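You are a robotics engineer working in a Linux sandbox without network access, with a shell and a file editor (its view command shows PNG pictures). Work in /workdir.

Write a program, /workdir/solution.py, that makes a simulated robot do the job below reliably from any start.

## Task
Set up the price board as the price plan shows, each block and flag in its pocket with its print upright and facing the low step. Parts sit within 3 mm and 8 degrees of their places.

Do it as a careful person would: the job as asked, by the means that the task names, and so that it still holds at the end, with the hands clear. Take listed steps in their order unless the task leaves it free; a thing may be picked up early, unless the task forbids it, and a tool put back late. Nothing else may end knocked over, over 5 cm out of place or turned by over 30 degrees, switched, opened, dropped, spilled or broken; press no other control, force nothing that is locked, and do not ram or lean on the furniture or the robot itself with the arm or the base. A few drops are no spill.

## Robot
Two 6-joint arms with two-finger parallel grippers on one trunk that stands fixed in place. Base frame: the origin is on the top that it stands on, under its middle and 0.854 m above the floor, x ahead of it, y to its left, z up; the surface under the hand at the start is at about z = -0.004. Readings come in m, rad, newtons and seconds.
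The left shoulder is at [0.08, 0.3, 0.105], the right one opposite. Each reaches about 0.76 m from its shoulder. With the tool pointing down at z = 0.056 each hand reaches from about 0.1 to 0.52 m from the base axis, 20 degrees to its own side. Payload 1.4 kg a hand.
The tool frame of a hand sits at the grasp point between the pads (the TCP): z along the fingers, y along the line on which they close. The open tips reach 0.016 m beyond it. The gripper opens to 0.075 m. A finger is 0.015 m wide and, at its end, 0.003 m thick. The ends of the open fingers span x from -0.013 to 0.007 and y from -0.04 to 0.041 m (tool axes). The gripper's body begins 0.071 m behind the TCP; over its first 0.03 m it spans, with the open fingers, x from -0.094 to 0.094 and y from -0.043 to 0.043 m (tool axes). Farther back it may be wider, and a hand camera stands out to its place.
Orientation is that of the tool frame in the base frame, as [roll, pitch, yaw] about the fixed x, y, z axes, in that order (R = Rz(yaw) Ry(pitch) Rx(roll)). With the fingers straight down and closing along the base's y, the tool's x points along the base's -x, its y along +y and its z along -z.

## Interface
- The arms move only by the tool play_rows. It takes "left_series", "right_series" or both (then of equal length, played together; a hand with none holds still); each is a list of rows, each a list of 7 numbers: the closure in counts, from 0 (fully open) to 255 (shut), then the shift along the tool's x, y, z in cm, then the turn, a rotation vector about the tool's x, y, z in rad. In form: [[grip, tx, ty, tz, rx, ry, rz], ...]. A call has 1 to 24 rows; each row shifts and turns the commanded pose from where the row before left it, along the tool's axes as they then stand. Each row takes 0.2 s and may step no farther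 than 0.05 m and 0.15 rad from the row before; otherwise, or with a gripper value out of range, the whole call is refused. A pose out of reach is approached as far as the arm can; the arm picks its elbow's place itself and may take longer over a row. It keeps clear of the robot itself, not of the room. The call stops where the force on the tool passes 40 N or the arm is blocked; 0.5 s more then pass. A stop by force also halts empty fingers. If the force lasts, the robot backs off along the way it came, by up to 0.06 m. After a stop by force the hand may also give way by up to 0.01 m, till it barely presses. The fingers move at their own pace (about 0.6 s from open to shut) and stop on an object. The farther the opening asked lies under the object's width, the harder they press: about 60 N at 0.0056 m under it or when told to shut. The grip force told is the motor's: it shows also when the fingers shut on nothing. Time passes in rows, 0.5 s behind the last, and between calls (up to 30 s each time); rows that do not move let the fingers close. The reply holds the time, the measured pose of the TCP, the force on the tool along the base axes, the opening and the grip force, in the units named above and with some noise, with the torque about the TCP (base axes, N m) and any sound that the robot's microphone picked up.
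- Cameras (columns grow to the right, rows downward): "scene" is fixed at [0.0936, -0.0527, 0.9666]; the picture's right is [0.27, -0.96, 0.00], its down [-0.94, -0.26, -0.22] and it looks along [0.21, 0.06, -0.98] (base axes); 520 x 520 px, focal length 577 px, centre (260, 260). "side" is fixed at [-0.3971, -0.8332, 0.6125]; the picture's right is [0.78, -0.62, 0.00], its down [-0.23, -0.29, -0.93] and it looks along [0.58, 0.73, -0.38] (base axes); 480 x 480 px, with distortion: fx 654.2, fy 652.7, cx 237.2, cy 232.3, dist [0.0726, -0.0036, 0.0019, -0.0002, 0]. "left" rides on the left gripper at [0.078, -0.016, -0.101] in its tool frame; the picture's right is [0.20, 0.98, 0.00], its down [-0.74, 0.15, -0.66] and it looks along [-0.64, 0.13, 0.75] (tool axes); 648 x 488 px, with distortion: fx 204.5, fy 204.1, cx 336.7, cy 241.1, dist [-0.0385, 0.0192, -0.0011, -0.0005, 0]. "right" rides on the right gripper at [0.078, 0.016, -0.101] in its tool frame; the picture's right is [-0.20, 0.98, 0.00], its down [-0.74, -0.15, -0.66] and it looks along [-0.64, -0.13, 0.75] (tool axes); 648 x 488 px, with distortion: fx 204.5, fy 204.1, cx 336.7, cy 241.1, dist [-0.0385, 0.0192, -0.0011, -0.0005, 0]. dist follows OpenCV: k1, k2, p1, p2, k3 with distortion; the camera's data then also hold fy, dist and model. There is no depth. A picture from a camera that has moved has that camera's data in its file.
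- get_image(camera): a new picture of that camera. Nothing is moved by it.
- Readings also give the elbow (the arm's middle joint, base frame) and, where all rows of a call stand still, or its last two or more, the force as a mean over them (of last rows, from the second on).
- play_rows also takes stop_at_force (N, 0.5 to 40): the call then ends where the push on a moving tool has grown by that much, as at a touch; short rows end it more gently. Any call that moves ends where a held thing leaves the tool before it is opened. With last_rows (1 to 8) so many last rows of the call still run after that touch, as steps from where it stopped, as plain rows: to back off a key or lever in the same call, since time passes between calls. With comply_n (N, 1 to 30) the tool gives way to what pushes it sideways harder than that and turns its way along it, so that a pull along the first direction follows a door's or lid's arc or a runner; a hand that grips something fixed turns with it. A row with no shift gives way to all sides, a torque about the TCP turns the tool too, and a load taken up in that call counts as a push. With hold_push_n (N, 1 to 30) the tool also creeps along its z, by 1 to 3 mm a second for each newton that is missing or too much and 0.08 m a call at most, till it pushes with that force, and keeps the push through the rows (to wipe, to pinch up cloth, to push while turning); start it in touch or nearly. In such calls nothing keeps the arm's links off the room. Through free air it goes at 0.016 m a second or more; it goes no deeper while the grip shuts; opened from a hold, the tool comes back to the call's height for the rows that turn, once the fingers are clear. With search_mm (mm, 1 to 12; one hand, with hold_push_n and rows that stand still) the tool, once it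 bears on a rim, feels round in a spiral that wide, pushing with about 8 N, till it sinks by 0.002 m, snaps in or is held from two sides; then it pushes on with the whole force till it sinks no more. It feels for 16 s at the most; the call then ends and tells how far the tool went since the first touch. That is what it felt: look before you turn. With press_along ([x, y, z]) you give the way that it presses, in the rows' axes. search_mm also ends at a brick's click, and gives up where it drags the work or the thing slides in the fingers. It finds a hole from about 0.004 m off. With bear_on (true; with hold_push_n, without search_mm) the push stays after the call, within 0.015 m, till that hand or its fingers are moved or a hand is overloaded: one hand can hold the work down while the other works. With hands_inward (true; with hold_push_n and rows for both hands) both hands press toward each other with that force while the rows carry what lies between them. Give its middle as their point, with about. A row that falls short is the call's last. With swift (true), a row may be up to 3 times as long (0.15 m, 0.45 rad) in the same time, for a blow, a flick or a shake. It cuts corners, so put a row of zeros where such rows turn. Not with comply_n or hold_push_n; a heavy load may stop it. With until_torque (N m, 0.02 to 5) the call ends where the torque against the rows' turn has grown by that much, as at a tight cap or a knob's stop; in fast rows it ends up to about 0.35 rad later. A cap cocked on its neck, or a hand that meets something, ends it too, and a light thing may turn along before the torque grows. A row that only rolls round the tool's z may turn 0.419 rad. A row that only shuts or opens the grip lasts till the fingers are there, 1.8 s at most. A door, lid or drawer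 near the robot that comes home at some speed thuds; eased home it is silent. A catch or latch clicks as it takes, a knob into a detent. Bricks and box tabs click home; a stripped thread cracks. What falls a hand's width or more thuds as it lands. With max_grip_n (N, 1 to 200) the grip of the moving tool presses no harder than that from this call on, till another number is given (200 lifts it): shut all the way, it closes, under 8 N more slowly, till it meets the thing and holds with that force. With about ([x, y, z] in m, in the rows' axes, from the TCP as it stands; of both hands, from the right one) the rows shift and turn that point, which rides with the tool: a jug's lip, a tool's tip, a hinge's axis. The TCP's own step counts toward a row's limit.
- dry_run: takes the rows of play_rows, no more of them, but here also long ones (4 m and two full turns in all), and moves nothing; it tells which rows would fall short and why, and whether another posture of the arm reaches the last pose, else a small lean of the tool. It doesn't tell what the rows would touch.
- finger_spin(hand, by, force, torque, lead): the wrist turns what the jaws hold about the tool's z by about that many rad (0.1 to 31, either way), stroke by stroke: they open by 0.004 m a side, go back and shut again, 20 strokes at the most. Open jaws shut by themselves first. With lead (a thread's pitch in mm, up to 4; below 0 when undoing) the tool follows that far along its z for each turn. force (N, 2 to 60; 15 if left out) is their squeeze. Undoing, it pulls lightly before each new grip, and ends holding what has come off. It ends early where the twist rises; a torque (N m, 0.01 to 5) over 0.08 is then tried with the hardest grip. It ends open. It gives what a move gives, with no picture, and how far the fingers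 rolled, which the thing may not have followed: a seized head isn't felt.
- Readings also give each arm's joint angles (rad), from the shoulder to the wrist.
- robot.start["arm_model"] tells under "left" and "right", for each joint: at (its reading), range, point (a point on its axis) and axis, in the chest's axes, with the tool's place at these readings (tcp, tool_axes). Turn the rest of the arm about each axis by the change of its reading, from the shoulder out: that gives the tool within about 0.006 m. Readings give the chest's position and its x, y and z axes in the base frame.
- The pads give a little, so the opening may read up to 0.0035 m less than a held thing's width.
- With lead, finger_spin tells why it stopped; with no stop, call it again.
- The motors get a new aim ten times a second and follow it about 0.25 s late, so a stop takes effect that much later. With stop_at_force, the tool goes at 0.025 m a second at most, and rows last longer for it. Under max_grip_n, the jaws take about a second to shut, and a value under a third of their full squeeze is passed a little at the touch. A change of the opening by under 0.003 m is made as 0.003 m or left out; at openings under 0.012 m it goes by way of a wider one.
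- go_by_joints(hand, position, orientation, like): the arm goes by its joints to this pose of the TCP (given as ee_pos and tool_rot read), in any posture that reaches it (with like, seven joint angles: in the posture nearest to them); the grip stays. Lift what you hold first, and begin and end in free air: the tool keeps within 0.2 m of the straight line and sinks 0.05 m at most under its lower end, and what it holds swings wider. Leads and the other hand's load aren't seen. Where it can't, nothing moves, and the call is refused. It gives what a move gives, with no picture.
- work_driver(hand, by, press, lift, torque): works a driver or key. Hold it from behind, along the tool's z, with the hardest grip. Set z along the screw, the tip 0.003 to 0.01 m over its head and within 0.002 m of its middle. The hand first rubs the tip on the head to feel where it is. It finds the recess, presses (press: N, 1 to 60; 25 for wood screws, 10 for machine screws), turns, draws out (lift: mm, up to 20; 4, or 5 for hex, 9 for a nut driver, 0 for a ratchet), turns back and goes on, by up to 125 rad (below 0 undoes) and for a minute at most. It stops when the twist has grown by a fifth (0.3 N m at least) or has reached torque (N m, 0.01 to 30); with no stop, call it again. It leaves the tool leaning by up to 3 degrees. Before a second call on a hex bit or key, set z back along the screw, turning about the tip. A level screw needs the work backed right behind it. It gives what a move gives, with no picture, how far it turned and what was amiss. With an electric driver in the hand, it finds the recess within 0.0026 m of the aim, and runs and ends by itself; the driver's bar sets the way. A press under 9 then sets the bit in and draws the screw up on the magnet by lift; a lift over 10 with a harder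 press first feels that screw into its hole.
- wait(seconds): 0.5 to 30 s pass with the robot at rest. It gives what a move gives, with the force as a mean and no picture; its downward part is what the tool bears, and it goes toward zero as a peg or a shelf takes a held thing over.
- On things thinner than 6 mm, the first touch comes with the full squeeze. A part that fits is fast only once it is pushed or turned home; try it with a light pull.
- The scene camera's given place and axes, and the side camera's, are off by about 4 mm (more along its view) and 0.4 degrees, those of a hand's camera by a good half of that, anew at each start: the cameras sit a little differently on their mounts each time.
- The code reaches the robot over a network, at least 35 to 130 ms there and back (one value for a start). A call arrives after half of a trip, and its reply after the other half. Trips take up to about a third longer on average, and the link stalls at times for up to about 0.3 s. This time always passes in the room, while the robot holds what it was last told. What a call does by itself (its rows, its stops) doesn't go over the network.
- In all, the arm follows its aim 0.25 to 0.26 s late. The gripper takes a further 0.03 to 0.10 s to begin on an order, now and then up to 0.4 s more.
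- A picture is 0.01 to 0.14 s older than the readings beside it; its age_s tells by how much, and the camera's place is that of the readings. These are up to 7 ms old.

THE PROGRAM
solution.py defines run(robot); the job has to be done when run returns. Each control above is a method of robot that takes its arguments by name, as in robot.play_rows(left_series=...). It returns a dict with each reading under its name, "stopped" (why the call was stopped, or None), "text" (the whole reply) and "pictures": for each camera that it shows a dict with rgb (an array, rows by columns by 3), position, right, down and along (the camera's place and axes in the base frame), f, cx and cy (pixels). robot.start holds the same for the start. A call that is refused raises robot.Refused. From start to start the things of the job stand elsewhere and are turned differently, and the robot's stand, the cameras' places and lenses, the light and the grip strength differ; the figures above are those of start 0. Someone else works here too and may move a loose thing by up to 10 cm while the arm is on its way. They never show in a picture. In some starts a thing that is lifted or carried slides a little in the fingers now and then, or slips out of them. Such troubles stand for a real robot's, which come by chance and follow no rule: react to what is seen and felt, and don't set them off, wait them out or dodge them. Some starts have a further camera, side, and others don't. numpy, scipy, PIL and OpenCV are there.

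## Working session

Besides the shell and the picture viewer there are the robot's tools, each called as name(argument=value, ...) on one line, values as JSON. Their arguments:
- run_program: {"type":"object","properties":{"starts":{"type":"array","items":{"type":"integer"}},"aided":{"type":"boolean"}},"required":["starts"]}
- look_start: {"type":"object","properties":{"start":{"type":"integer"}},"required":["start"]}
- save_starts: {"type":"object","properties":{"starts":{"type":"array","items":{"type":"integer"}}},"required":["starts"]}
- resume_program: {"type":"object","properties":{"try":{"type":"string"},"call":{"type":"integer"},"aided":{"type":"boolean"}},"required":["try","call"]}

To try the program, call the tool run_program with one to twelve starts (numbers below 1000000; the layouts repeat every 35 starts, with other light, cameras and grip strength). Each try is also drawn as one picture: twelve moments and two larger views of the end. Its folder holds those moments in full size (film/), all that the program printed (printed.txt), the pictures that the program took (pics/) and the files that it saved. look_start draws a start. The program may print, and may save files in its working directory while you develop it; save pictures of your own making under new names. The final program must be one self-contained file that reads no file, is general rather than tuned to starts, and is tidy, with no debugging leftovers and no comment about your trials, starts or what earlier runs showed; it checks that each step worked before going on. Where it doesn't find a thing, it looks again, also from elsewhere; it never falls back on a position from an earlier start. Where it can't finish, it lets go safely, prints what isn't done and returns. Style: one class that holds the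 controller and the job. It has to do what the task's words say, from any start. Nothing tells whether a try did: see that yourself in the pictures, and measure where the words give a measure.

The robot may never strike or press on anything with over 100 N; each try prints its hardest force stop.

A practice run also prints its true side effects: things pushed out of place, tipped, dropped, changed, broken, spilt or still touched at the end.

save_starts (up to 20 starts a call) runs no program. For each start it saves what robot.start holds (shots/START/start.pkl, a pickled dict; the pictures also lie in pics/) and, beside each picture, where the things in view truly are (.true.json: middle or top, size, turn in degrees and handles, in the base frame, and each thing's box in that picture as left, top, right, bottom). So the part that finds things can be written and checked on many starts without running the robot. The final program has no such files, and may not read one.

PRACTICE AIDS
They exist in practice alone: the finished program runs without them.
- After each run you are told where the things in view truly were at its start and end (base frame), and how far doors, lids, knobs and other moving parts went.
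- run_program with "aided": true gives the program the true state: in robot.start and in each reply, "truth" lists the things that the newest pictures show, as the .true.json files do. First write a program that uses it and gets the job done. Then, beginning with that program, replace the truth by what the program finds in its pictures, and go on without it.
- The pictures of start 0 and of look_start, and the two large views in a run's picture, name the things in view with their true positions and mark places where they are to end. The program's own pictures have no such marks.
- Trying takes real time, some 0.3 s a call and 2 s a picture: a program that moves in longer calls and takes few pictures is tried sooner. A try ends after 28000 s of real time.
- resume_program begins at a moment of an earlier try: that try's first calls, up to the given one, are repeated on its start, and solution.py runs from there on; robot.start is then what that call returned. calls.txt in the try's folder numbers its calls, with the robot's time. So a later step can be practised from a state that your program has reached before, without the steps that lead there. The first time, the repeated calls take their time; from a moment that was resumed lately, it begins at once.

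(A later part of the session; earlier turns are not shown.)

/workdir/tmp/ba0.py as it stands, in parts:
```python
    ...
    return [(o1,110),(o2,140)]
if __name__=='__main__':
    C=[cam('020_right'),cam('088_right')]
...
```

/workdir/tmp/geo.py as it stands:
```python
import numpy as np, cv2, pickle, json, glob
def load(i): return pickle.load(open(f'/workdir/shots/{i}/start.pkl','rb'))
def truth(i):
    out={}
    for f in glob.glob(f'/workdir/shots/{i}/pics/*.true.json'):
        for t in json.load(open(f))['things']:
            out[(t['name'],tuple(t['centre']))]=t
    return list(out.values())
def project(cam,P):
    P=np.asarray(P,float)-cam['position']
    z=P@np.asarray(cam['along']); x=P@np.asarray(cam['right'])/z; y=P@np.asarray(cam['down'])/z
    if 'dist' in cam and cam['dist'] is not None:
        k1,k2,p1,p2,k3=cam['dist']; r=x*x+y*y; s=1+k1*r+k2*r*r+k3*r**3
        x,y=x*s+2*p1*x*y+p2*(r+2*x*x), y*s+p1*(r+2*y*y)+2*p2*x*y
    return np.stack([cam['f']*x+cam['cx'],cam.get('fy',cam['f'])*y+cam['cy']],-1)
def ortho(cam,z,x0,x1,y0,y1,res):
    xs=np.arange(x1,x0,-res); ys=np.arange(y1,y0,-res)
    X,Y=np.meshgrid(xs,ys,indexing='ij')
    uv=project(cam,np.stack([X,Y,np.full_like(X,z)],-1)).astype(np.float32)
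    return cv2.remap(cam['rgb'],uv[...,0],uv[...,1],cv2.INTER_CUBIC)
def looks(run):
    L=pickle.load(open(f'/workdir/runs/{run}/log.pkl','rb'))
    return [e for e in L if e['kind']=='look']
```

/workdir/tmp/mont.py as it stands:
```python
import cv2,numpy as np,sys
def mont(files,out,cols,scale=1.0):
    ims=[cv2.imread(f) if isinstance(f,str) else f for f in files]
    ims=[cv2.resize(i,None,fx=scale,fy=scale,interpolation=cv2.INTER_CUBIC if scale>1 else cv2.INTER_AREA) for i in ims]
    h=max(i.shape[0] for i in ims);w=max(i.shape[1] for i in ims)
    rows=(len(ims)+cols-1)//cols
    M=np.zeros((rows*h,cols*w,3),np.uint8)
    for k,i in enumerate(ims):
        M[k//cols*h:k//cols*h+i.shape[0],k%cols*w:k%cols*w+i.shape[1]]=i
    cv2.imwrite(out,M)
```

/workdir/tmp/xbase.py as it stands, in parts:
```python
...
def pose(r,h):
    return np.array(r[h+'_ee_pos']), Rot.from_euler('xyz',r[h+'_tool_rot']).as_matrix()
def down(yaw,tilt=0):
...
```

View /workdir/tmp/m0.png

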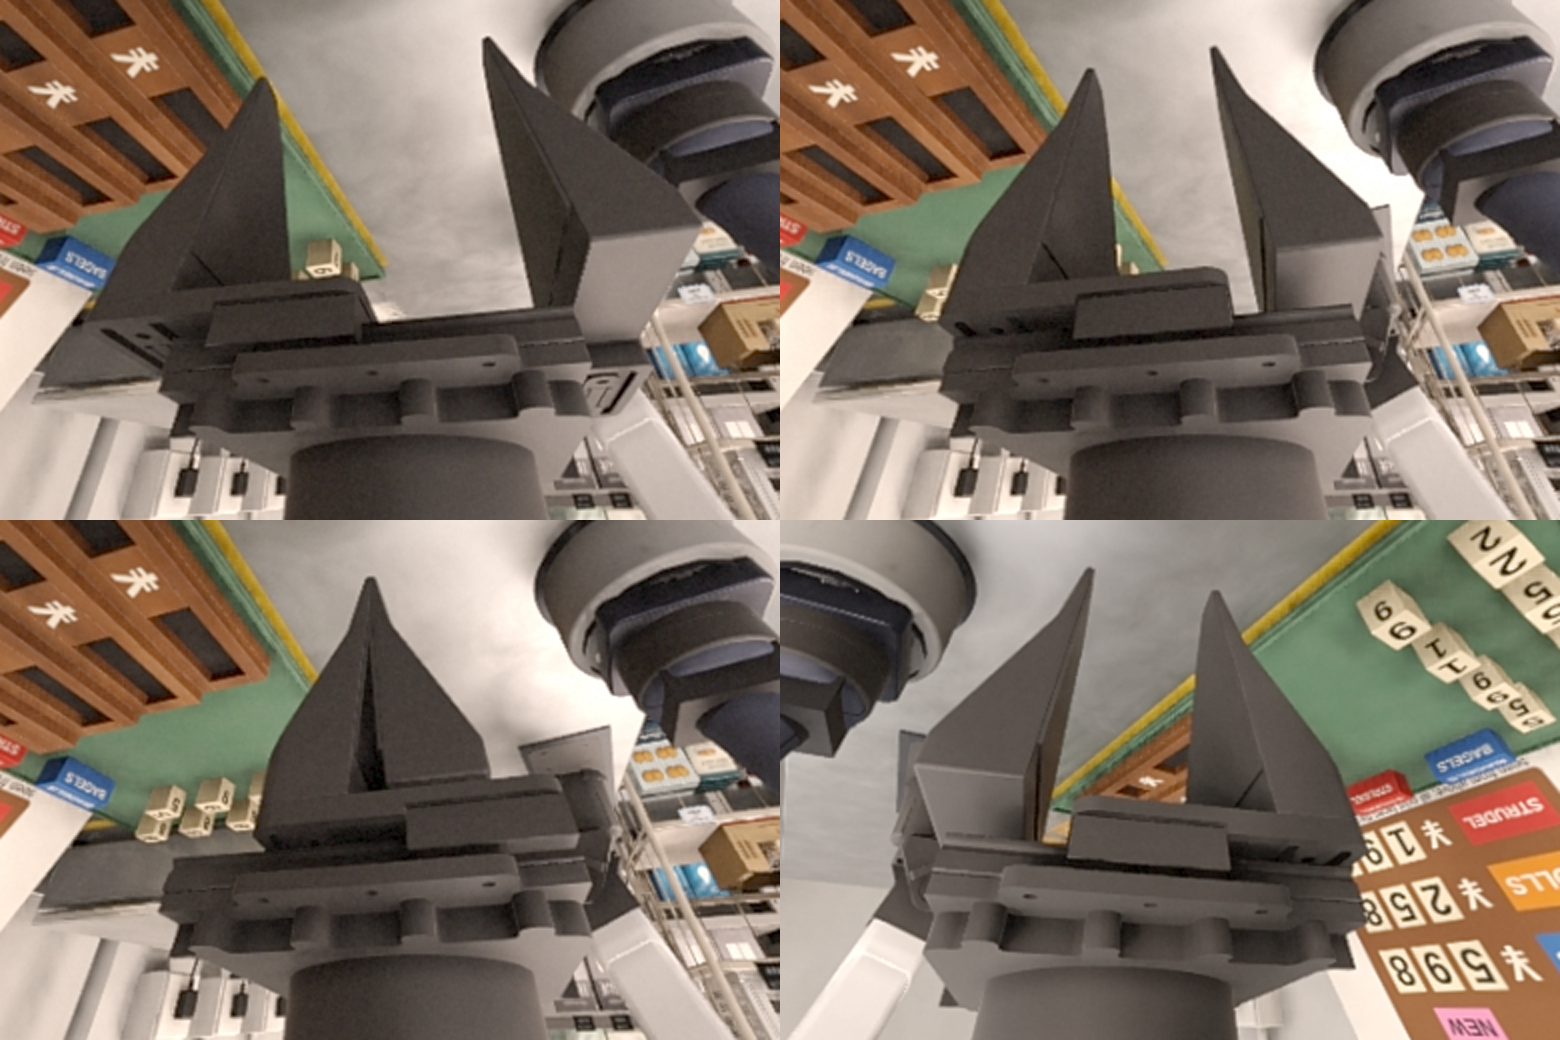

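```bash
cd /workdir; cat > tmp/fing.py <<'E'
import sys;sys.path.insert(0,'tmp')
from xbase import *
from geo import *
from scipy.optimize import least_squares
np.set_printoptions(precision=1,suppress=True,linewidth=200)
E=[e for e in looks('005_start11') if e['tag']=='cal'][:3]
pts={'Ltip':(-1,[(262,77),(311,68),(368,58)]),'Lfar':(-1,[(275,95),(320,85),None]),'Lfarbase':(-1,[(290,280),(335,272),None]),'Lout':(-1,[(120,250),(193,243),(275,230)]),'Lbase':(-1,[(88,318),(160,318),(257,312)]),'Lnear':(-1,[(172,290),(248,282),(350,272)]),
'Rtip':(1,[(487,38),(435,47),(373,58)]),'Rknee':(1,[(530,88),(468,98),(393,110)]),'Rout':(1,[(680,190),(590,203),(480,218)]),'Rcorner':(1,[(703,226),(605,236),(487,248)]),'Rnear':(1,[(591,240),(498,246),(384,256)]),'Rfarbase':(1,[(533,308),(476,312),None])}
for n,(s,o) in pts.items():
    def res(x):
        out=[]
        for e,uv in zip(E,o):
            if uv is None: continue
            p,R=pose(e['last'],'right'); w=e['last']['right_gripper_width']
            out+=list(project(e['r']['pictures']['right'],p+R@(x/1000+[0,s*w/2,0]))-((np.array(uv)+.5)/2-.5+[150,180]))
        return out
    r=least_squares(res,np.zeros(3)); print(n,r.x,np.std(r.fun).round(2))
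E
python3 tmp/fing.py
python3 -c "
import sys;sys.path.insert(0,'tmp')
from mont import *
from geo import *
from xbase import *
ims=[]
for i in range(40):
    d=load(i);c=d['pictures']['side']
    for h in ('left','right'):
        p,R=pose(d,h); v=(p-c['position']); D=np.linalg.norm(v); v/=D
        uv=project(c,p+R@[-0.02,0,-0.08])
        if abs(v[1])>0.88 and 90<uv[0]<390 and 100<uv[1]<380 and D<0.8: 
            print(i,h,v.round(2),round(D,2))
            xs=np.arange(-0.14,0.12,0.0005);zs=np.arange(-0.29,0.03,0.0005);Z,Xx=np.meshgrid(zs,xs,indexing='ij')
            q=project(c,np.stack([Xx,0*Xx,Z],-1)@R.T+p).astype('float32')
            im=cv2.remap(c['rgb'][...,::-1],q[...,0],q[...,1],cv2.INTER_CUBIC); im=(255*(im/255.)**0.6).astype('uint8')
            im[20::40,::40]=(0,0,255);im[21::40,::40]=(0,0,255);im[20::40,1::40]=(0,0,255);cv2.circle(im,(280,580),3,(0,255,0),-1)
            ims.append(im)
mont(ims[:3],'tmp/m0.png',3)
"
```

```text
Ltip [ 7.5 -0.3 15.4] 0.23
Lfar [-2.5 -0.2 18.8] 0.49
Lfarbase [-54.5  -5.7 -25.4] 0.65
Lout [  9.8 -19.1 -50.9] 0.66
Lbase [  6.1 -21.9 -65.5] 1.47
Lnear [  8.8  -2.8 -61.4] 0.6
Rtip [ 6.3  1.3 16.8] 0.48
Rknee [  5.6   7.1 -11.4] 0.67
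Rout [  7.6  23.8 -51.8] 1.25
Rcorner [  7.3  23.8 -59.1] 1.29
Rnear [  8.4   4.4 -59.3] 1.7
Rfarbase [-56.5   1.7 -43.2] 0.28Traceback (most recent call last):
  File "<string>", line 19, in <module>
    mont(ims[:3],'tmp/m0.png',3)
    ~~~~^^^^^^^^^^^^^^^^^^^^^^^^
  File "/workdir/tmp/mont.py", line 5, in mont
    h=max(i.shape[0] for i in ims);w=max(i.shape[1] for i in ims)
ValueError: max() iterable argument is empty
```

View /workdir/tmp/m0.png

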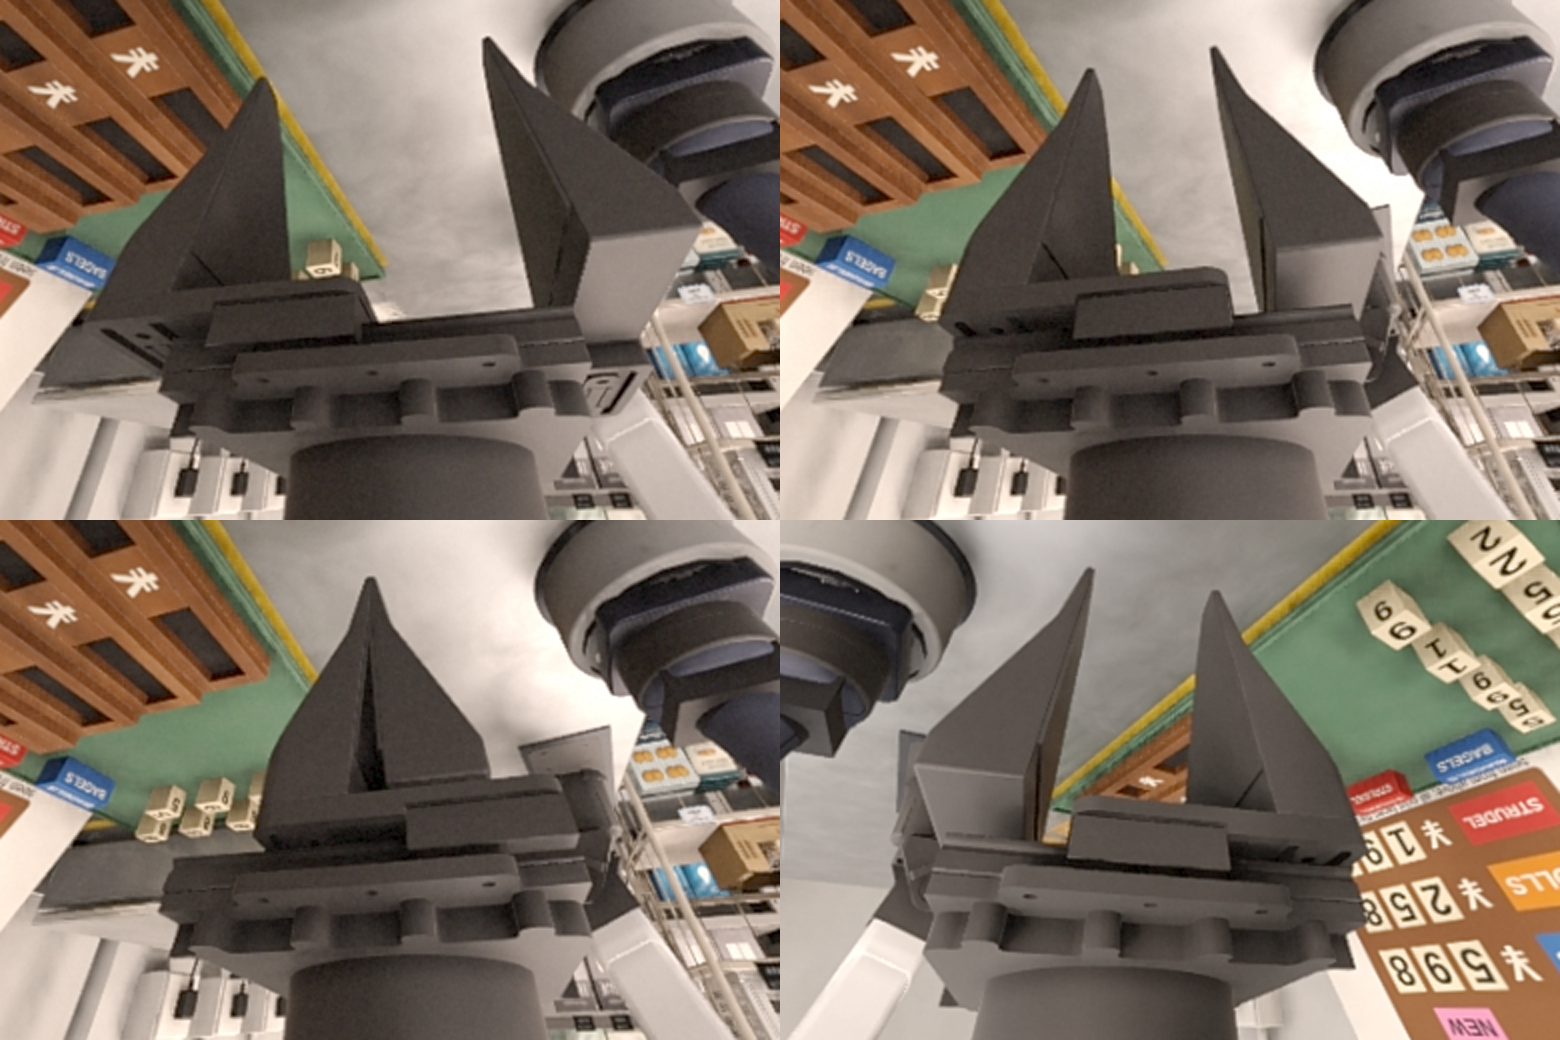

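```bash
cd /workdir; rm -f tmp/m0.png; python3 -c "
import sys;sys.path.insert(0,'tmp')
from mont import *
from geo import *
from xbase import *
ims=[]
for i in range(40):
    d=load(i);c=d['pictures']['side']
    h='left' if c['position'][1]>0 else 'right'
    p,R=pose(d,h); v=(p-c['position']); D=np.linalg.norm(v); v/=D
    uv=project(c,p+R@[-0.02,0,-0.08])
    if 70<uv[0]<410 and 100<uv[1]<380: 
            xs=np.arange(-0.14,0.12,0.0005);zs=np.arange(-0.29,0.03,0.0005);Z,Xx=np.meshgrid(zs,xs,indexing='ij')
            q=project(c,np.stack([Xx,0*Xx,Z],-1)@R.T+p).astype('float32')
            im=cv2.remap(c['rgb'][...,::-1],q[...,0],q[...,1],cv2.INTER_CUBIC); im=(255*(im/255.)**0.6).astype('uint8')
            im[20::40,::40]=(0,0,255);im[21::40,::40]=(0,0,255);im[20::40,1::40]=(0,0,255);cv2.circle(im,(280,580),3,(0,255,0),-1)
            ims.append((-abs(v[1]),i,im))
ims.sort(key=lambda a:a[0]);print([a[:2] for a in ims[:3]])
mont([a[2] for a in ims[:3]],'tmp/m0.png',3)
"
```

```text
[(np.float64(-0.9425824621183294), 15), (np.float64(-0.8813361485923387), 39), (np.float64(-0.8781381966015643), 28)]
```

View /workdir/tmp/m0.png

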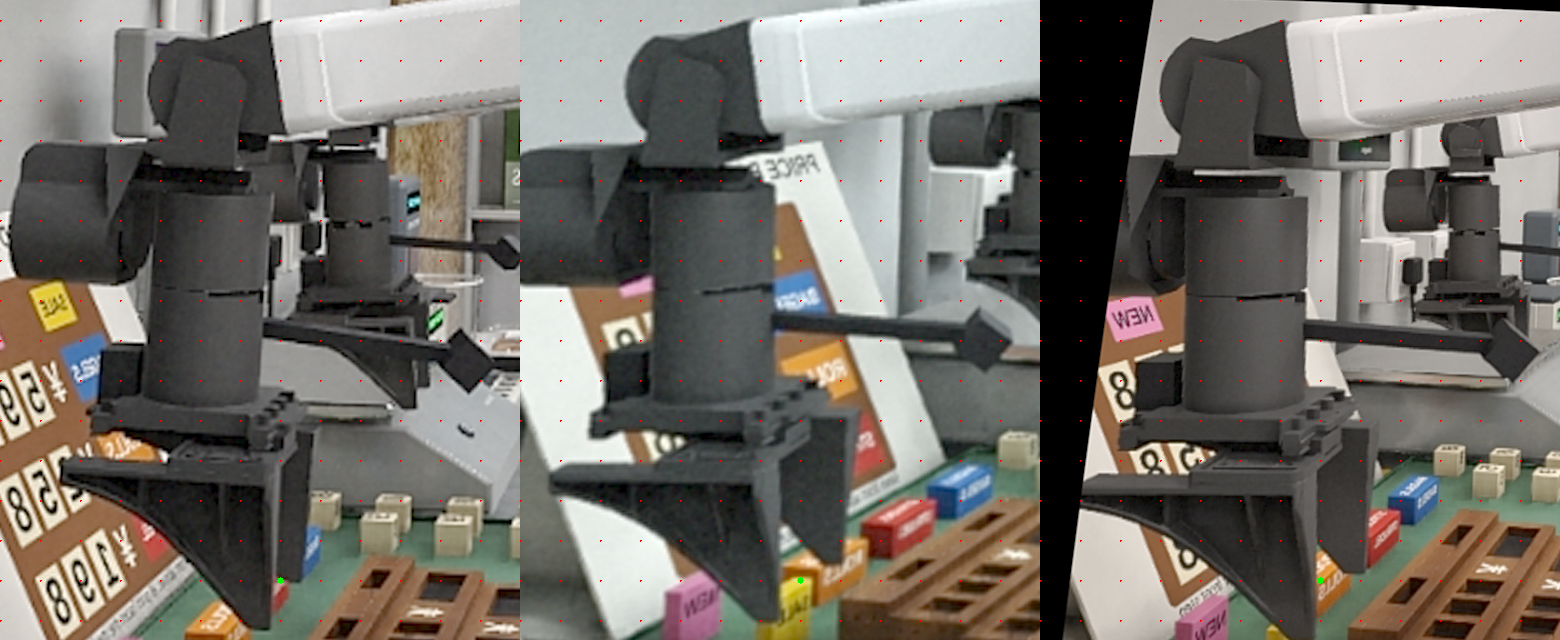

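```bash
cd /workdir; mkdir -p src; cat > src/a_head.py <<'E'
"""Sets up the price board as the price plan shows.

Lengths are in mm. The world frame lies in the middle of the tray's floor: x to the right,
y away from the robot, z up. A part's frame has x along its print, its printed front toward
-y and its top toward +z. Poses are 4 x 4 matrices.

Each picture is placed in the world by fitting the edges of the tray and the board to it.
That tells where a hand truly is, whatever its motors read. Parts, loose or held, are fitted
the same way and told apart by comparing their print with the plan's.
"""
import heapq
import itertools
from types import SimpleNamespace as Record

import cv2
import numpy as np
from numpy.linalg import inv, norm
from scipy.spatial import ConvexHull
from scipy.spatial.transform import Rotation

E
cat > src/b_const.py <<'E'
# The tray and the board.
TRAY = np.array([480.0, 330.0])
TRAY_FOOT, TRAY_RIM, TRAY_WALL = -6.0, 4.0, 4.0
TRAY_HEIGHT = 6.0  # of its floor in the base frame, roughly
BOARD = np.array([212.0, 176.0])
STEPS = [(-88, -40, 21), (-40, 8, 28), (8, 56, 35), (56, 88, 42)]  # front, back, top
SIZES = {"number": (22, 26, 26), "name": (60, 26, 26), "flag": (40, 12, 38)}
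POCKET_PLAY = np.array([2.0, 1.0])
POCKET_DEPTH = {"number": 5.0, "name": 5.0, "flag": 12.0}
POCKETS = ([("name", -67, y, z) for y, z in ((32, 35), (-16, 28), (-64, 21))]
           + [("number", x, y, z) for x in (18, 50, 82) for y, z in ((32, 35), (-16, 28), (-64, 21))]
           + [("flag", x, 72, 42) for x in (-50, 50)])

# Colours: hue, its spread, least and most saturation, least brightness.
COLOURS = {
    "green": (140, 35, 0.17, 1.0, 8), "wood": (20, 13, 0.28, 0.88, 15),
    "cream": (47, 17, 0.08, 0.55, 45), "blue": (217, 22, 0.5, 1.0, 20),
    "red": (357, 12, 0.6, 1.0, 25), "orange": (25, 10, 0.78, 1.0, 40),
    "yellow": (50, 12, 0.66, 1.0, 35), "pink": (325, 20, 0.25, 1.0, 35)}
PART_COLOURS = {"number": ["cream"], "name": ["blue", "red", "orange"], "flag": ["yellow", "pink"]}

# A finger in the tool frame, y counted outward from its pad: the tip, then the wide root.
FINGER = [[(7, 0, 16), (7, 2, 16), (-3, 0, 16), (-3, 2, 16),
           (7, 0, -11), (7, 6.5, -11), (-29, 0, -11), (-29, 4, -11)],
          [(7, 0, -11), (7, 6.5, -11), (-29, 0, -11), (-29, 4, -11),
           (8, 3, -62), (8, 24, -62), (8, 23, -51), (-85, 3, -62), (-85, 15, -62)]]

E
cat > src/c_geom.py <<'E'

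def frame(place=(0, 0, 0), turn=(0, 0, 0)):
    """The pose with this origin and rotation vector (degrees)."""
    pose = np.eye(4)
    pose[:3, :3] = cv2.Rodrigues(np.radians(np.asarray(turn, float)))[0]
    pose[:3, 3] = place
    return pose


def posed(axes, place=(0, 0, 0)):
    """The pose with these axes (columns) and this origin."""
    pose = frame(place)
    pose[:3, :3] = axes
    return pose


def moved(pose, points):
    return np.asarray(points, float) @ pose[:3, :3].T + pose[:3, 3]


def nudged(pose, change):
    """The pose shifted along the outer axes and turned about its own origin (mm, degrees)."""
    return posed(frame(turn=change[3:])[:3, :3] @ pose[:3, :3], pose[:3, 3] + change[:3])


def change_between(start, end):
    """The change by which nudged leads from one pose to the other."""
    turn = Rotation.from_matrix(end[:3, :3] @ start[:3, :3].T).as_rotvec(degrees=True)
    return np.r_[end[:3, 3] - start[:3, 3], turn]


def raised(pose, height):
    return frame((0, 0, height)) @ pose


def corners(pose, size):
    return moved(pose, np.array(list(itertools.product((-0.5, 0.5), repeat=3))) * size)


def solid(points):
    """The planes that bound the convex hull of the points."""
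    return np.unique(ConvexHull(points).equations.round(5), axis=0)


def hidden(points, eye, solids):
    """Which of the points lie behind one of the convex solids, seen from the eye."""
    covered = np.zeros(len(points), bool)
    for planes in solids:
        rate = (points - eye) @ planes[:, :3].T + 1e-9
        crossing = -(planes[:, :3] @ eye + planes[:, 3]) / rate
        enter = np.where(rate < 0, crossing, 0).max(1)
        leave = np.where(rate > 0, crossing, 1).min(1)
        covered |= np.maximum(enter, 0) < np.minimum(leave, 0.997) - 0.002
    return covered


def pixels(view, points, camera=None):
    """Where points fall in a picture; camera stands in for the picture's own pose."""
    local = moved(inv(view.pose if camera is None else camera), points)
    depth = np.maximum(local[..., 2], 0.2 * norm(local, axis=-1) + 1e-6)
    x, y = local[..., 0] / depth, local[..., 1] / depth
    k1, k2, p1, p2, k3 = view.dist
    r2 = x * x + y * y
    gain = 1 + r2 * (k1 + r2 * (k2 + r2 * k3))
    bent = np.stack([x * gain + 2 * p1 * x * y + p2 * (r2 + 2 * x * x),
                     y * gain + p1 * (r2 + 2 * y * y) + 2 * p2 * x * y], -1)
    bent = np.where((r2 < 5)[..., None], bent, 2 * np.stack([x, y], -1))
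    return bent * np.diag(view.lens)[:2] + view.lens[:2, 2]


def on_level(view, spots, height):
    """The points at this height that these pixels show."""
    flat = cv2.undistortPoints(np.reshape(spots, (-1, 1, 2)).astype(float), view.lens, view.dist)[:, 0]
    rays = np.c_[flat, np.ones(len(flat))] @ view.pose[:3, :3].T
    return view.pose[:3, 3] + rays * (height - view.pose[2, 3]) / np.minimum(rays[:, 2:], -1e-3)


def in_picture(view, spots, margin=3):
    return ((spots > margin) & (spots < np.array(view.rgb.shape[1::-1]) - 1 - margin)).all(-1)


def sample(view, spots):
    """The colours at a two-dimensional array of pixels."""
    colours = cv2.remap(view.rgb, spots.astype(np.float32), None, cv2.INTER_CUBIC,
                        borderMode=cv2.BORDER_REPLICATE)
    return np.maximum(colours, 0)


def likeness(rgb, colour):
    """How well each pixel fits a named colour, from 0 to 1."""
    hue, spread, least, most, dimmest = COLOURS[colour]
    h, s, v = cv2.split(cv2.cvtColor(np.ascontiguousarray(rgb, np.float32), cv2.COLOR_RGB2HSV))
    off = np.abs((h - hue + 180) % 360 - 180)
    margins = [(spread - off) / 6, (s - least) / 0.08, (most + 0.04 - s) / 0.08, 2 * (v / dimmest - 1)]
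    return np.clip(np.min(margins, 0) + 0.5, 0, 1)


def make_view(picture):
    """A picture without its colour cast, with its lens and its given pose in the base frame."""
    rgb = picture["rgb"].astype(np.float32)
    some = rgb[::4, ::4].reshape(-1, 3)
    some = some[(some.min(1) > 50) & (some.max(1) < 245)]
    shades = some / some.mean(1, keepdims=True)
    cast = np.ones(3, np.float32)
    for width in (0.25, 0.15, 0.1):
        grey = shades[np.ptp(shades / cast, axis=1) < width]
        if len(grey) > 100:
            cast = np.median(grey, 0)
    axes = Rotation.from_matrix(np.array([picture[k] for k in ("right", "down", "along")]).T)
    lens = np.array([[picture["f"], 0, picture["cx"]],
                     [0, picture.get("fy", picture["f"]), picture["cy"]], [0, 0, 1.0]])
    given = posed(axes.as_matrix(), 1000 * np.asarray(picture["position"]))
    return Record(rgb=rgb / cast, lens=lens, dist=np.array(picture.get("dist", np.zeros(5)), float),
                  given=given, pose=given, masks=[])


def edge(start, end, inner, colour, beyond, pitch):
    """Points along a straight edge with the colour on the side of the point inner.

    beyond tells what is on its other side: a colour, "other", "darker" or "same".
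    """
    start, end = np.asarray(start, float), np.asarray(end, float)
    length = norm(end - start)
    along = (end - start) / length
    points = start + np.linspace(2, length - 2, max(int(length / pitch), 2))[:, None] * along
    return [(point, along, inner, colour, beyond) for point in points]


def box_edges(pose, size, eye, colour, beyond="other", pitch=2.0, creases=False):
    """The outline of a box as seen from the eye, and if asked the edges within it."""
    half = np.asarray(size) / 2
    local_eye = moved(inv(pose), eye)
    found = []
    for axis, side_a, side_b in itertools.product(range(3), (-1, 1), (-1, 1)):
        a, b = (axis + 1) % 3, (axis + 2) % 3
        faces = int(side_a * local_eye[a] > half[a]) + int(side_b * local_eye[b] > half[b])
        if faces == 1 or (faces == 2 and creases):
            ends = np.zeros((2, 3))
            ends[:, axis], ends[:, a], ends[:, b] = (-1, 1), side_a, side_b
            found += edge(*moved(pose, ends * half), pose[:3, 3], colour,
                          beyond if faces == 1 else "same", pitch)
    return found


def find_edges(view, camera, edges, solids, reach):
    """Seeks each edge point that is in sight up to reach pixels across its edge."""
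    points, along, inner, colours, beyond = (np.array(column) for column in zip(*edges))
    spots = pixels(view, points, camera)
    keep = in_picture(view, spots, 5) & ~hidden(points, camera[:3, 3], solids)
    if not keep.any():
        return None
    points, spots, colours, beyond = points[keep], spots[keep], colours[keep], beyond[keep]
    along = along[keep]
    normal = (pixels(view, points + along, camera) - spots)[:, ::-1] * (1, -1)
    normal /= norm(normal, axis=1, keepdims=True) + 1e-9
    inward = pixels(view, points + 0.01 * (inner[keep] - points), camera) - spots
    normal *= -np.sign((normal * inward).sum(1, keepdims=True))

    pad = 4
    steps = np.arange(-int(2 * reach) - pad, int(2 * reach) + pad + 1) / 2
    lines = spots[:, None] + steps[None, :, None] * normal[:, None]
    sideways = (normal[:, ::-1] * (1, -1))[:, None]
    profile = sum(sample(view, lines + k * sideways) for k in (-1, 0, 1)) / 3
    slope = norm(np.gradient(cv2.GaussianBlur(profile, (5, 1), 1.0), axis=1), axis=2)
    near, far = profile[:, :-2 * pad], profile[:, 2 * pad:]
    before, peak, after = (slope[:, pad + k:len(steps) - pad + k] for k in (-1, 0, 1))
    score = np.zeros(peak.shape)
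    for colour, other in set(zip(colours, beyond)):
        rows = (colours == colour) & (beyond == other)
        if other == "darker":
            fits = np.clip(4 * (0.85 - far[rows].max(2) / (near[rows].max(2) + 1)), 0, 1)
        elif other == "other":
            fits = 1 - 0.8 * likeness(far[rows], colour)
        else:
            fits = likeness(far[rows], colour if other == "same" else other)
        score[rows] = likeness(near[rows], colour) * fits
    score *= (peak >= before) & (peak > after) & in_picture(view, lines[:, pad:-pad])
    score *= np.clip(peak / (1.5 + 0.04 * near.max(2)) - 0.3, 0, 1)
    best = np.argmax(score * np.exp(-0.7 * (steps[pad:-pad] / reach) ** 2), 1)
    at = np.arange(len(best)), best
    bend = np.minimum(before[at] - 2 * peak[at] + after[at], -1e-6)
    offset = steps[pad + best] + 0.25 * np.clip((before[at] - after[at]) / bend, -1, 1)
    return Record(points=points, normal=normal, weight=np.sqrt(score[at]) * (score[at] > 0.1),
                  spots=spots + offset[:, None] * normal, outline=beyond != "same")


def fit_edges(view, camera_at, model, spread, reaches):
    """Finds the six numbers for which a model's edges lie on those of the picture.

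    camera_at(numbers) is the camera's pose in the model's frame, and model(camera, reach) gives
    the edges and the solids that may hide them. The numbers are expected within spread of zero.
    Also returns the share of the outline in sight that was found, and its count of points.
    """
    numbers, prior = np.zeros(6), np.diag(1 / np.square(spread))
    for reach in reaches:
        camera = camera_at(numbers)
        found = find_edges(view, camera, *model(camera, reach), reach)
        if found is None:
            return numbers, 0.0, 0

        def misses(guess):
            return ((pixels(view, found.points, camera_at(guess)) - found.spots) * found.normal).sum(1)

        start, first = numbers, misses(numbers)
        slopes = np.stack([(misses(numbers + 0.01 * unit) - first) / 0.01 for unit in np.eye(6)], 1)
        for scale in np.geomspace(reach / 2, max(reach / 8, 0.35), 6):
            miss = first + slopes @ (numbers - start)
            weight = found.weight / (1 + (miss / scale) ** 2) ** 1.5 / max(scale, 0.7) ** 2
            weighted = slopes.T * weight
            numbers = numbers - np.linalg.solve(weighted @ slopes + prior, weighted @ miss + prior @ numbers)
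    match = (found.weight > 0) / (1 + (misses(numbers) / 0.8) ** 4)
    return numbers, float(match[found.outline].sum() / max(found.outline.sum(), 1)), int(found.outline.sum())

E
cat > tmp/ba1.py <<'E'
import sys;sys.path.insert(0,'/workdir/tmp')
exec(''.join(open(f'/workdir/src/{n}.py').read() for n in ('a_head','b_const','c_geom')))
import pickle, geo
from mont import mont
np.set_printoptions(precision=2,suppress=True,linewidth=200)
def toolpose(r,h): return posed(Rotation.from_euler('xyz',r[h+'_tool_rot']).as_matrix(),1000*np.array(r[h+'_ee_pos']))
def board_of(T):
    g=lambda n:1000*np.array([t for t in T if n in t['name']][0]['centre'])
    o=g('bagels'); N=np.array([t['centre'] for t in T if 'number' in t['name']])*1000
    d=(g('sale')+g('new'))/2-N.mean(0); a=np.arctan2(d[1],d[0])-np.arctan2(123.2,386)
    B=frame(o-[0,0,13],(0,0,np.degrees(a))); return B@frame((201,-163,0))
STEPB=[(frame((0,(a+b)/2,z/2)),(212,b-a,z)) for a,b,z in STEPS]
STEPS_S=[solid(corners(*s)) for s in STEPB]
def board_edges(eye,fine,far=True):
    E=[]
    for p,s in STEPB:
        E+=[e for e in box_edges(p,s,eye,'wood','green',4) if abs(e[0][0])>105.9 and abs(e[1][2])<.5 or abs(e[0][1])>87.9]
    if fine:
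        for kind,x,y,z in POCKETS:
            half=(np.array(SIZES[kind][:2])+POCKET_PLAY)/2; c=np.array([x,y,z],float)
            for ax,s in itertools.product((0,1),(-1,1)):
                out=np.eye(3)[ax]*s; al=np.eye(3)[1-ax]*half[1-ax]; m=c+out*half[ax]
                if (eye-m)@out>0 or far: E+=edge(m-al,m+al,m+out*50,'wood','darker',3)
    return E
def hand_solids(tool,w):
    S=[]
    for s in(-1,1):
        for piece in FINGER:
            P=(np.array(piece,float)+[0,w/2,0])*[1,s,1]
            S.append(solid(moved(tool,(P[:,None]+corners(np.eye(4),(8,8,8))).reshape(-1,3))))
    S.append(solid(corners(tool@frame((-40,0,-130)),(110,110,150))))
    return S
OUT=[]
if __name__=='__main__':
  for run in ['005_start3','005_start11','005_start19','005_start27']:
    L=pickle.load(open(f'runs/{run}/log.pkl','rb')); B=board_of(L[0]['r']['truth']); last={'left':np.zeros(6),'right':np.zeros(6)}
    for e in L:
        if e['kind']!='look' or e['h']=='scene' or e['tag']=='cal': continue
        h=e['h']; v=make_view(e['r']['pictures'][h]); tool=toolpose(e['last'],h); mount=inv(tool)@v.given; t0=inv(B)@tool
        t1=t0@frame(last[h][:3],last[h][3:])
        at=lambda x:nudged(t1,x)@mount
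        model=lambda cam,reach:(board_edges(cam[:3,3],reach<10),STEPS_S+hand_solids(cam@inv(mount),40))
        if h=='left': continue
        x,q,n=fit_edges(v,at,model,[10,10,10,4,4,4],(30,15,8,4,2.5,2))
        d=change_between(np.eye(4),inv(t0)@nudged(t1,x))
        if q>0.5: last[h]=d
        print(run[4:],h,t0[:3,3].round(),change_between(t0,nudged(t1,x)),round(q,2),n)
        v.pose=at(x); v.mount=mount; OUT.append((v,q))
  pickle.dump(OUT,open('tmp/ba1.pkl','wb'))
E
time python3 tmp/ba1.py
```

```text
start3 right [  1.  -0. 121.] [ 0.8  -1.69  2.15  0.33 -1.19 -4.19] 0.79 604
start3 right [18. 33. 88.] [ 1.21 -3.68  1.62  1.1  -0.84 -4.23] 0.75 569
start3 right [82. 32. 84.] [ 1.8  -3.44  2.08  0.63 -1.3  -4.34] 0.79 406
start3 right [ 49. -15.  73.] [ 3.07 -2.02  2.27  0.34 -1.29 -4.3 ] 0.79 432
start3 right [ 82. -65.  69.] [ 2.96 -1.92  3.61  0.42 -1.29 -4.23] 0.84 326
start3 right [ 20. -65.  70.] [ 4.19 -2.04  3.08 -0.35 -1.34 -4.51] 0.83 562
start3 right [-67. -65.  72.] [ 3.26 -1.97  1.46  0.02 -1.04 -4.48] 0.78 426
start3 right [-68.  31.  88.] [ 1.85 -3.15 -0.36  0.08 -0.81 -4.27] 0.67 370
start3 right [50. 72. 88.] [ 1.28 -3.29  0.9   0.67 -1.16 -4.36] 0.69 598
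start3 right [-158.   21.   90.] [ 1.27 -1.67 -2.15 -0.52 -1.86 -5.01] 0.66 152
start3 right [-160.  -42.   69.] [ 0.51 -1.84 -2.85  0.37 -1.95 -4.96] 0.66 186
start3 right [-159.  -41.   40.] [ 0.49 -1.36 -2.1   1.41 -1.51 -4.92] 0.59 185
start3 right [  0.   1. 108.] [ 1.05 -2.21  1.95  0.4  -1.31 -4.25] 0.78 587
start11 right [ -1.   1. 120.] [-2.16  1.28  4.85 -1.3   1.86  1.3 ] 0.73 602
start11 right [18. 33. 86.] [-2.05 -0.33  4.31 -0.28  2.01  1.26] 0.69 585
start11 right [82. 33. 85.] [-1.84  0.04  4.62 -0.37  1.56  1.27] 0.76 433
start11 right [ 50. -14.  74.] [-2.   -0.21  4.25 -0.72  1.99  1.25] 0.75 481
start11 right [ 83. -62.  72.] [-2.36  0.03  4.97 -0.71  1.91  1.16] 0.81 404
start11 right [ 22. -64.  71.] [-0.93  0.36  6.32 -0.6   1.52  1.24] 0.8 605
start11 right [-65. -65.  70.] [-0.48  0.41  6.35 -1.06  1.67  1.35] 0.77 392
start11 right [-66.  32.  87.] [-0.23  0.14  4.23 -0.25  2.3   1.4 ] 0.66 353
start11 right [-50.  72.  92.] [-2.01 -0.33  3.55 -0.27  2.09  1.15] 0.61 421
start11 right [48. 74. 90.] [-1.03 -0.38  3.61  0.01  1.85  1.04] 0.67 611
start11 right [ 90. 132.  84.] [-0.05 -0.    3.4  -0.07  1.63  1.08] 0.56 537
start11 right [ 89. 192.  86.] [ 0.37  1.12  3.5  -0.01  1.33  1.1 ] 0.41 556
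start11 right [-11. 165.  74.] [ 1.29  1.31  2.28 -0.35  1.42  1.11] 0.42 397
start11 right [-106.  164.   76.] [ 4.35  1.74  3.66  0.78  2.63 -0.14] 0.36 131
start11 right [-160.   18.   88.] [-0.34  1.46  3.57  0.14  1.65  0.86] 0.6 127
start11 right [-160.  -41.   68.] [-2.54  1.4   2.97 -0.68  0.48  0.89] 0.61 155
start11 right [-159.  -41.   36.] [-2.91  1.04  3.43 -0.9   1.16  1.11] 0.56 158
start11 right [-159.  -40.  101.] [-4.15  2.13  2.63 -1.09  0.79  0.62] 0.68 209
start11 right [ -1.  -0. 111.] [-1.82  1.2   4.16 -1.18  2.04  1.37] 0.72 584
start19 right [ -1.  -0. 120.] [11.7  -3.33  7.33 -3.57 -0.11 -2.69] 0.82 602
start19 right [17. 32. 85.] [10.52 -5.43  6.39 -3.55  0.1  -2.61] 0.83 571
start19 right [80. 33. 85.] [ 8.79 -5.71  5.94 -3.65  0.36 -2.63] 0.79 385
start19 right [ 49. -15.  74.] [10.8  -4.48  7.14 -3.84  0.15 -2.68] 0.79 433
start19 right [ 81. -62.  68.] [ 9.26 -5.05  8.69 -3.99 -0.17 -2.6 ] 0.83 333
start19 right [ 19. -63.  70.] [13.54 -4.17  7.9  -4.21 -0.49 -2.63] 0.79 570
start19 right [-66. -65.  69.] [14.81 -3.02  7.51 -4.04 -1.05 -2.52] 0.81 446
start19 right [-67.  32.  86.] [12.84 -4.82  5.46 -3.98 -0.61 -2.45] 0.82 411
start19 right [49. 73. 92.] [ 8.62 -5.56  4.9  -3.49  0.41 -2.62] 0.7 592
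start19 right [ 90. 133.  87.] [ 9.48 -6.24  5.03 -3.08  0.8  -2.97] 0.74 543
start19 right [-158.   21.   91.] [15.04 -3.89  4.04 -3.99 -1.16 -2.29] 0.78 192
start19 right [-159.  -40.   67.] [15.23 -1.39  5.63 -3.47 -1.91 -2.66] 0.8 236
start19 right [-159.  -40.   36.] [12.94 -0.63  6.87 -3.22 -1.89 -3.25] 0.7 231
start19 right [ -3.  -0. 108.] [11.1  -3.72  6.84 -3.65 -0.3  -2.66] 0.82 589
start27 right [ -1.  -0. 121.] [ 3.48  4.48 -2.99 -4.27 -1.38 -1.45] 0.78 599
start27 right [17. 32. 86.] [ 3.28  2.15 -3.64 -4.03 -0.31 -1.4 ] 0.78 574
start27 right [82. 33. 86.] [ 0.02  0.73 -3.2  -4.27  0.02 -1.56] 0.81 400
start27 right [ 51. -16.  74.] [ 3.33  2.51 -3.39 -4.35 -0.34 -1.51] 0.76 427
start27 right [ 82. -63.  67.] [ 2.29  2.43 -1.56 -4.4  -1.06 -1.51] 0.87 316
start27 right [ 20. -62.  70.] [ 5.52  3.94 -2.27 -4.48 -1.69 -1.2 ] 0.81 543
start27 right [-67. -64.  70.] [ 8.49  6.69 -3.58 -3.93 -2.69 -1.17] 0.79 398
start27 right [-68.  33.  86.] [ 5.58  4.03 -5.35 -4.23 -1.1  -1.07] 0.7 368
start27 right [-51.  72.  91.] [ 4.16  3.22 -4.9  -3.77 -0.95 -1.54] 0.6 436
start27 right [49. 73. 90.] [ 0.6   1.16 -5.12 -4.4   0.28 -1.41] 0.66 597
start27 right [ 89. 133.  86.] [-0.13 -0.22 -3.8  -3.75  1.02 -1.83] 0.7 558
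start27 right [ 89. 192.  86.] [ 0.19  0.57 -4.9  -3.97  1.05 -1.84] 0.74 572
start27 right [-12. 164.  75.] [ 3.26  0.27 -6.95 -4.48  0.55 -1.92] 0.65 399
start27 right [-106.  163.   75.] [ 7.31  4.12 -6.34 -4.53 -0.81 -1.96] 0.55 146
start27 right [-161.   18.   88.] [ 7.34  7.1  -7.8  -3.74 -2.41 -1.5 ] 0.63 160
start27 right [-160.  -41.   68.] [ 9.03  8.85 -7.3  -3.46 -3.2  -1.29] 0.72 201
start27 right [-160.  -41.   36.] [ 9.16 10.87 -6.72 -3.14 -3.44 -2.08] 0.55 191
start27 right [-161.  -41.   97.] [ 6.14 10.11 -6.37 -3.39 -3.2  -1.74] 0.74 259
start27 right [ -3.   0. 109.] [ 3.82  4.04 -3.25 -4.42 -1.48 -1.41] 0.78 581
real	0m5.540s
user	0m4.760s
sys	0m0.801s
```

```bash
cd /workdir; rm -f tmp/m0.png; cat > tmp/ba2.py <<'E'
from ba1 import *
from scipy.optimize import least_squares
from scipy.sparse import lil_matrix
V=[v for v,q in pickle.load(open('tmp/ba1.pkl','rb')) if q>0.6]
names={}; P={}
def key(p,al):
    ax=int(np.argmax(np.abs(al))); o=1-ax if ax<2 else 0
    return ('xy'[o],round(p[o],1), 'flag' if (p[2]>41 and abs(p[o])<87 and o==0) else ''),('z',round(p[2]))
def shift(p,al):
    k,kz=key(p,al); d=np.zeros(3); d['xy'.index(k[0])]=P.get(k,0); d[2]=P.get(kz,0); return p+d
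for far in (False,):
  for it in range(3):
    A=[];b=[];Wt=[];rows=[]
    for i,v in enumerate(V):
        E0=[e for e in board_edges(v.pose[:3,3],True,far) if abs(e[1][2])<.5 and e[0][2]>1]
        E=[(shift(e[0],e[1]),)+e[1:] for e in E0]; m={tuple(e[0]):key(*e0[:2]) for e,e0 in zip(E,E0)}
        f=find_edges(v,v.pose,E,STEPS_S+hand_solids(v.pose@inv(v.mount),40),2.5)
        ms=lambda cam,d=0:((pixels(v,f.points+d,cam)-f.spots)*f.normal).sum(1)
        r=ms(v.pose); Jc=np.stack([(ms(nudged(v.pose,.01*u))-r)/.01 for u in np.eye(6)],1); Jp=np.stack([(ms(v.pose,.01*u)-r)/.01 for u in np.eye(3)],1)
        for j,p in enumerate(f.points):
            k,kz=m[tuple(p)]; ent=[(6*i+c,Jc[j,c]) for c in range(6)]
            if abs(k[1]) not in(106,88): ent.append((6*len(V)+names.setdefault(k,len(names)),Jp[j,'xy'.index(k[0])]))
            if kz[1]!=42: ent.append((6*len(V)+names.setdefault(kz,len(names)),Jp[j,2]))
            for c in (0,1): ent.append((6*len(V)+names.setdefault(('c',c),len(names)),f.normal[j,c]))
            rows.append((ent,r[j],f.weight[j]/(1+(r[j]/0.6)**2)))
    M=lil_matrix((len(rows),6*len(V)+len(names)))
    for j,(ent,r,w) in enumerate(rows):
        for c,val in ent: M[j,c]=val*w
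    M=M.tocsr(); rr=np.array([r*w for _,r,w in rows])
    x=-np.linalg.solve((M.T@M).toarray()+1e-3*np.eye(M.shape[1]),M.T@rr)
    for k,i in names.items(): P[k]=P.get(k,0)+x[6*len(V)+i]
    for i,v in enumerate(V): v.pose=nudged(v.pose,x[6*i:6*i+6]); v.lens[:2,2]+=[x[6*len(V)+names['c',c]] for c in (0,1)]
    print('median abs',np.median([abs(r) for _,r,w in rows if w>0]))
  print([(k[0],float(k[1]),round(float(k[1]+P[k] if k[0]!='c' else P[k]),2)) for k in sorted(P)])
pickle.dump(V,open('tmp/ba2.pkl','wb'))
v=V[0]; Y,X=np.mgrid[260:-130:-0.5,-380:170:0.5]
cv2.imwrite('tmp/m0.png',sample(v,pixels(v,np.stack([X,Y,0*X+3],-1)))[...,::-1]*1.3)
E
PYTHONPATH=tmp python3 tmp/ba2.py
```

```text
Traceback (most recent call last):
  File "/workdir/tmp/ba2.py", line 1, in <module>
    from ba1 import *
  File "/workdir/tmp/ba1.py", line 2, in <module>
    exec(''.join(open(f'/workdir/src/{n}.py').read() for n in ('a_head','b_const','c_geom')))
    ~~~~^^^^^^^^^^^^^^^^^^^^^^^^^^^^^^^^^^^^^^^^^^^^^^^^^^^^^^^^^^^^^^^^^^^^^^^^^^^^^^^^^^^^^
  File "<string>", line 15, in <module>
ModuleNotFoundError: No module named 'cv2'
```

```bash
cd /workdir; python3 tmp/ba2.py
```

```text
median abs 0.2184576984851876
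median abs 0.06449893099985836
median abs 0.1060268876995225
[('c', 0.0, -0.71), ('c', 1.0, -1.81), ('x', -71.0, -70.84), ('x', -36.0, -35.37), ('x', -29.0, -29.48), ('x', 29.0, 28.88), ('x', 30.0, 29.78), ('x', 38.0, 38.25), ('x', 62.0, 61.82), ('x', 71.0, 70.79), ('x', 94.0, 93.87), ('y', -77.5, -77.77), ('y', -50.5, -50.24), ('y', -29.5, -29.75), ('y', -2.5, -2.2), ('y', 18.5, 18.35), ('y', 45.5, 46.01), ('y', 65.5, 65.38), ('y', 78.5, 78.74), ('z', 21.0, 18.28), ('z', 28.0, 26.17), ('z', 35.0, 34.23)][ WARN:0@3.247] global loadsave.cpp:1063 imwrite_ Unsupported depth image for selected encoder is fallbacked to CV_8U.
```

```bash
cd /workdir; python3 - <<'E'
s=open('src/b_const.py').read()
s=s.replace("(-88, -40, 21), (-40, 8, 28), (8, 56, 35)","(-88, -40, 18), (-40, 8, 26), (8, 56, 34)").replace("((32, 35), (-16, 28), (-64, 21))","ROWS").replace('POCKET_PLAY = np.array([2.0, 1.0])','POCKET_PLAY = 1.6\nROWS = [(32, 34), (-16, 26), (-64, 18)]').replace('-67, y','-66, y')
open('src/b_const.py','w').write(s)
s=open('tmp/ba1.py').read()
s=s.replace("v.mount=mount;","v.mount=mount; v.run=run[9:];")
open('tmp/ba1.py','w').write(s)
s=open('tmp/ba2.py').read()
s=s.replace("for c in (0,1): ent.append((6*len(V)+names.setdefault(('c',c),len(names)),f.normal[j,c]))","""for c in (0,1): ent.append((6*len(V)+names.setdefault(('c',c,v.run),len(names)),f.normal[j,c]))
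            ent.append((6*len(V)+names.setdefault(('c',2,v.run),len(names)),f.normal[j]@(f.spots[j]-v.lens[:2,2])/204))""").replace("names['c',c]] for c in (0,1)]","names['c',c,v.run]] for c in (0,1)]; v.lens[[0,1],[0,1]]+=x[6*len(V)+names['c',2,v.run]]").replace("range(3)","range(5)").replace("(False,)","(bool(int(sys.argv[1])),)")
open('tmp/ba2.py','w').write(s)
E
python3 tmp/ba1.py >/dev/null; python3 tmp/ba2.py 1 2>/dev/null | tail -2;  python3 tmp/ba2.py 0 2>/dev/null | tail -2
```

```text
median abs 0.11044694839094621
[('c', 0.0, -0.15), ('c', 0.0, 0.44), ('c', 0.0, -0.28), ('c', 0.0, 0.02), ('c', 1.0, -0.23), ('c', 1.0, 1.33), ('c', 1.0, -0.06), ('c', 1.0, 0.72), ('c', 2.0, 0.22), ('c', 2.0, 1.94), ('c', 2.0, 0.33), ('c', 2.0, 1.33), ('x', -96.8, -96.98), ('x', -70.8, -70.92), ('x', -35.2, -35.2), ('x', -29.2, -29.18), ('x', 6.2, 6.16), ('x', 29.2, 29.24), ('x', 29.8, 29.9), ('x', 38.2, 38.21), ('x', 61.8, 61.92), ('x', 70.2, 70.24), ('x', 70.8, 70.97), ('x', 93.8, 93.97), ('y', -77.8, -77.87), ('y', -50.2, -50.19), ('y', -29.8, -29.89), ('y', -2.2, -2.35), ('y', 18.2, 18.13), ('y', 45.8, 45.7), ('y', 65.2, 65.11), ('y', 78.8, 78.63), ('z', 18.0, 16.99), ('z', 26.0, 25.25), ('z', 34.0, 33.62)]
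median abs 0.06431325515964978
[('c', 0.0, -0.52), ('c', 0.0, 0.05), ('c', 0.0, -0.39), ('c', 0.0, -0.31), ('c', 1.0, -0.62), ('c', 1.0, 1.39), ('c', 1.0, 0.01), ('c', 1.0, 0.44), ('c', 2.0, 0.12), ('c', 2.0, 2.21), ('c', 2.0, 0.54), ('c', 2.0, 1.2), ('x', -70.8, -70.89), ('x', -35.2, -35.29), ('x', -29.2, -29.35), ('x', 29.2, 29.1), ('x', 29.8, 29.82), ('x', 38.2, 38.1), ('x', 61.8, 61.88), ('x', 70.8, 70.9), ('x', 93.8, 93.95), ('y', -77.8, -77.85), ('y', -50.2, -50.2), ('y', -29.8, -29.84), ('y', -2.2, -2.19), ('y', 18.2, 18.19), ('y', 45.8, 45.82), ('y', 65.2, 65.27), ('y', 78.8, 78.72), ('z', 18.0, 17.78), ('z', 26.0, 25.86), ('z', 34.0, 33.96)]
```

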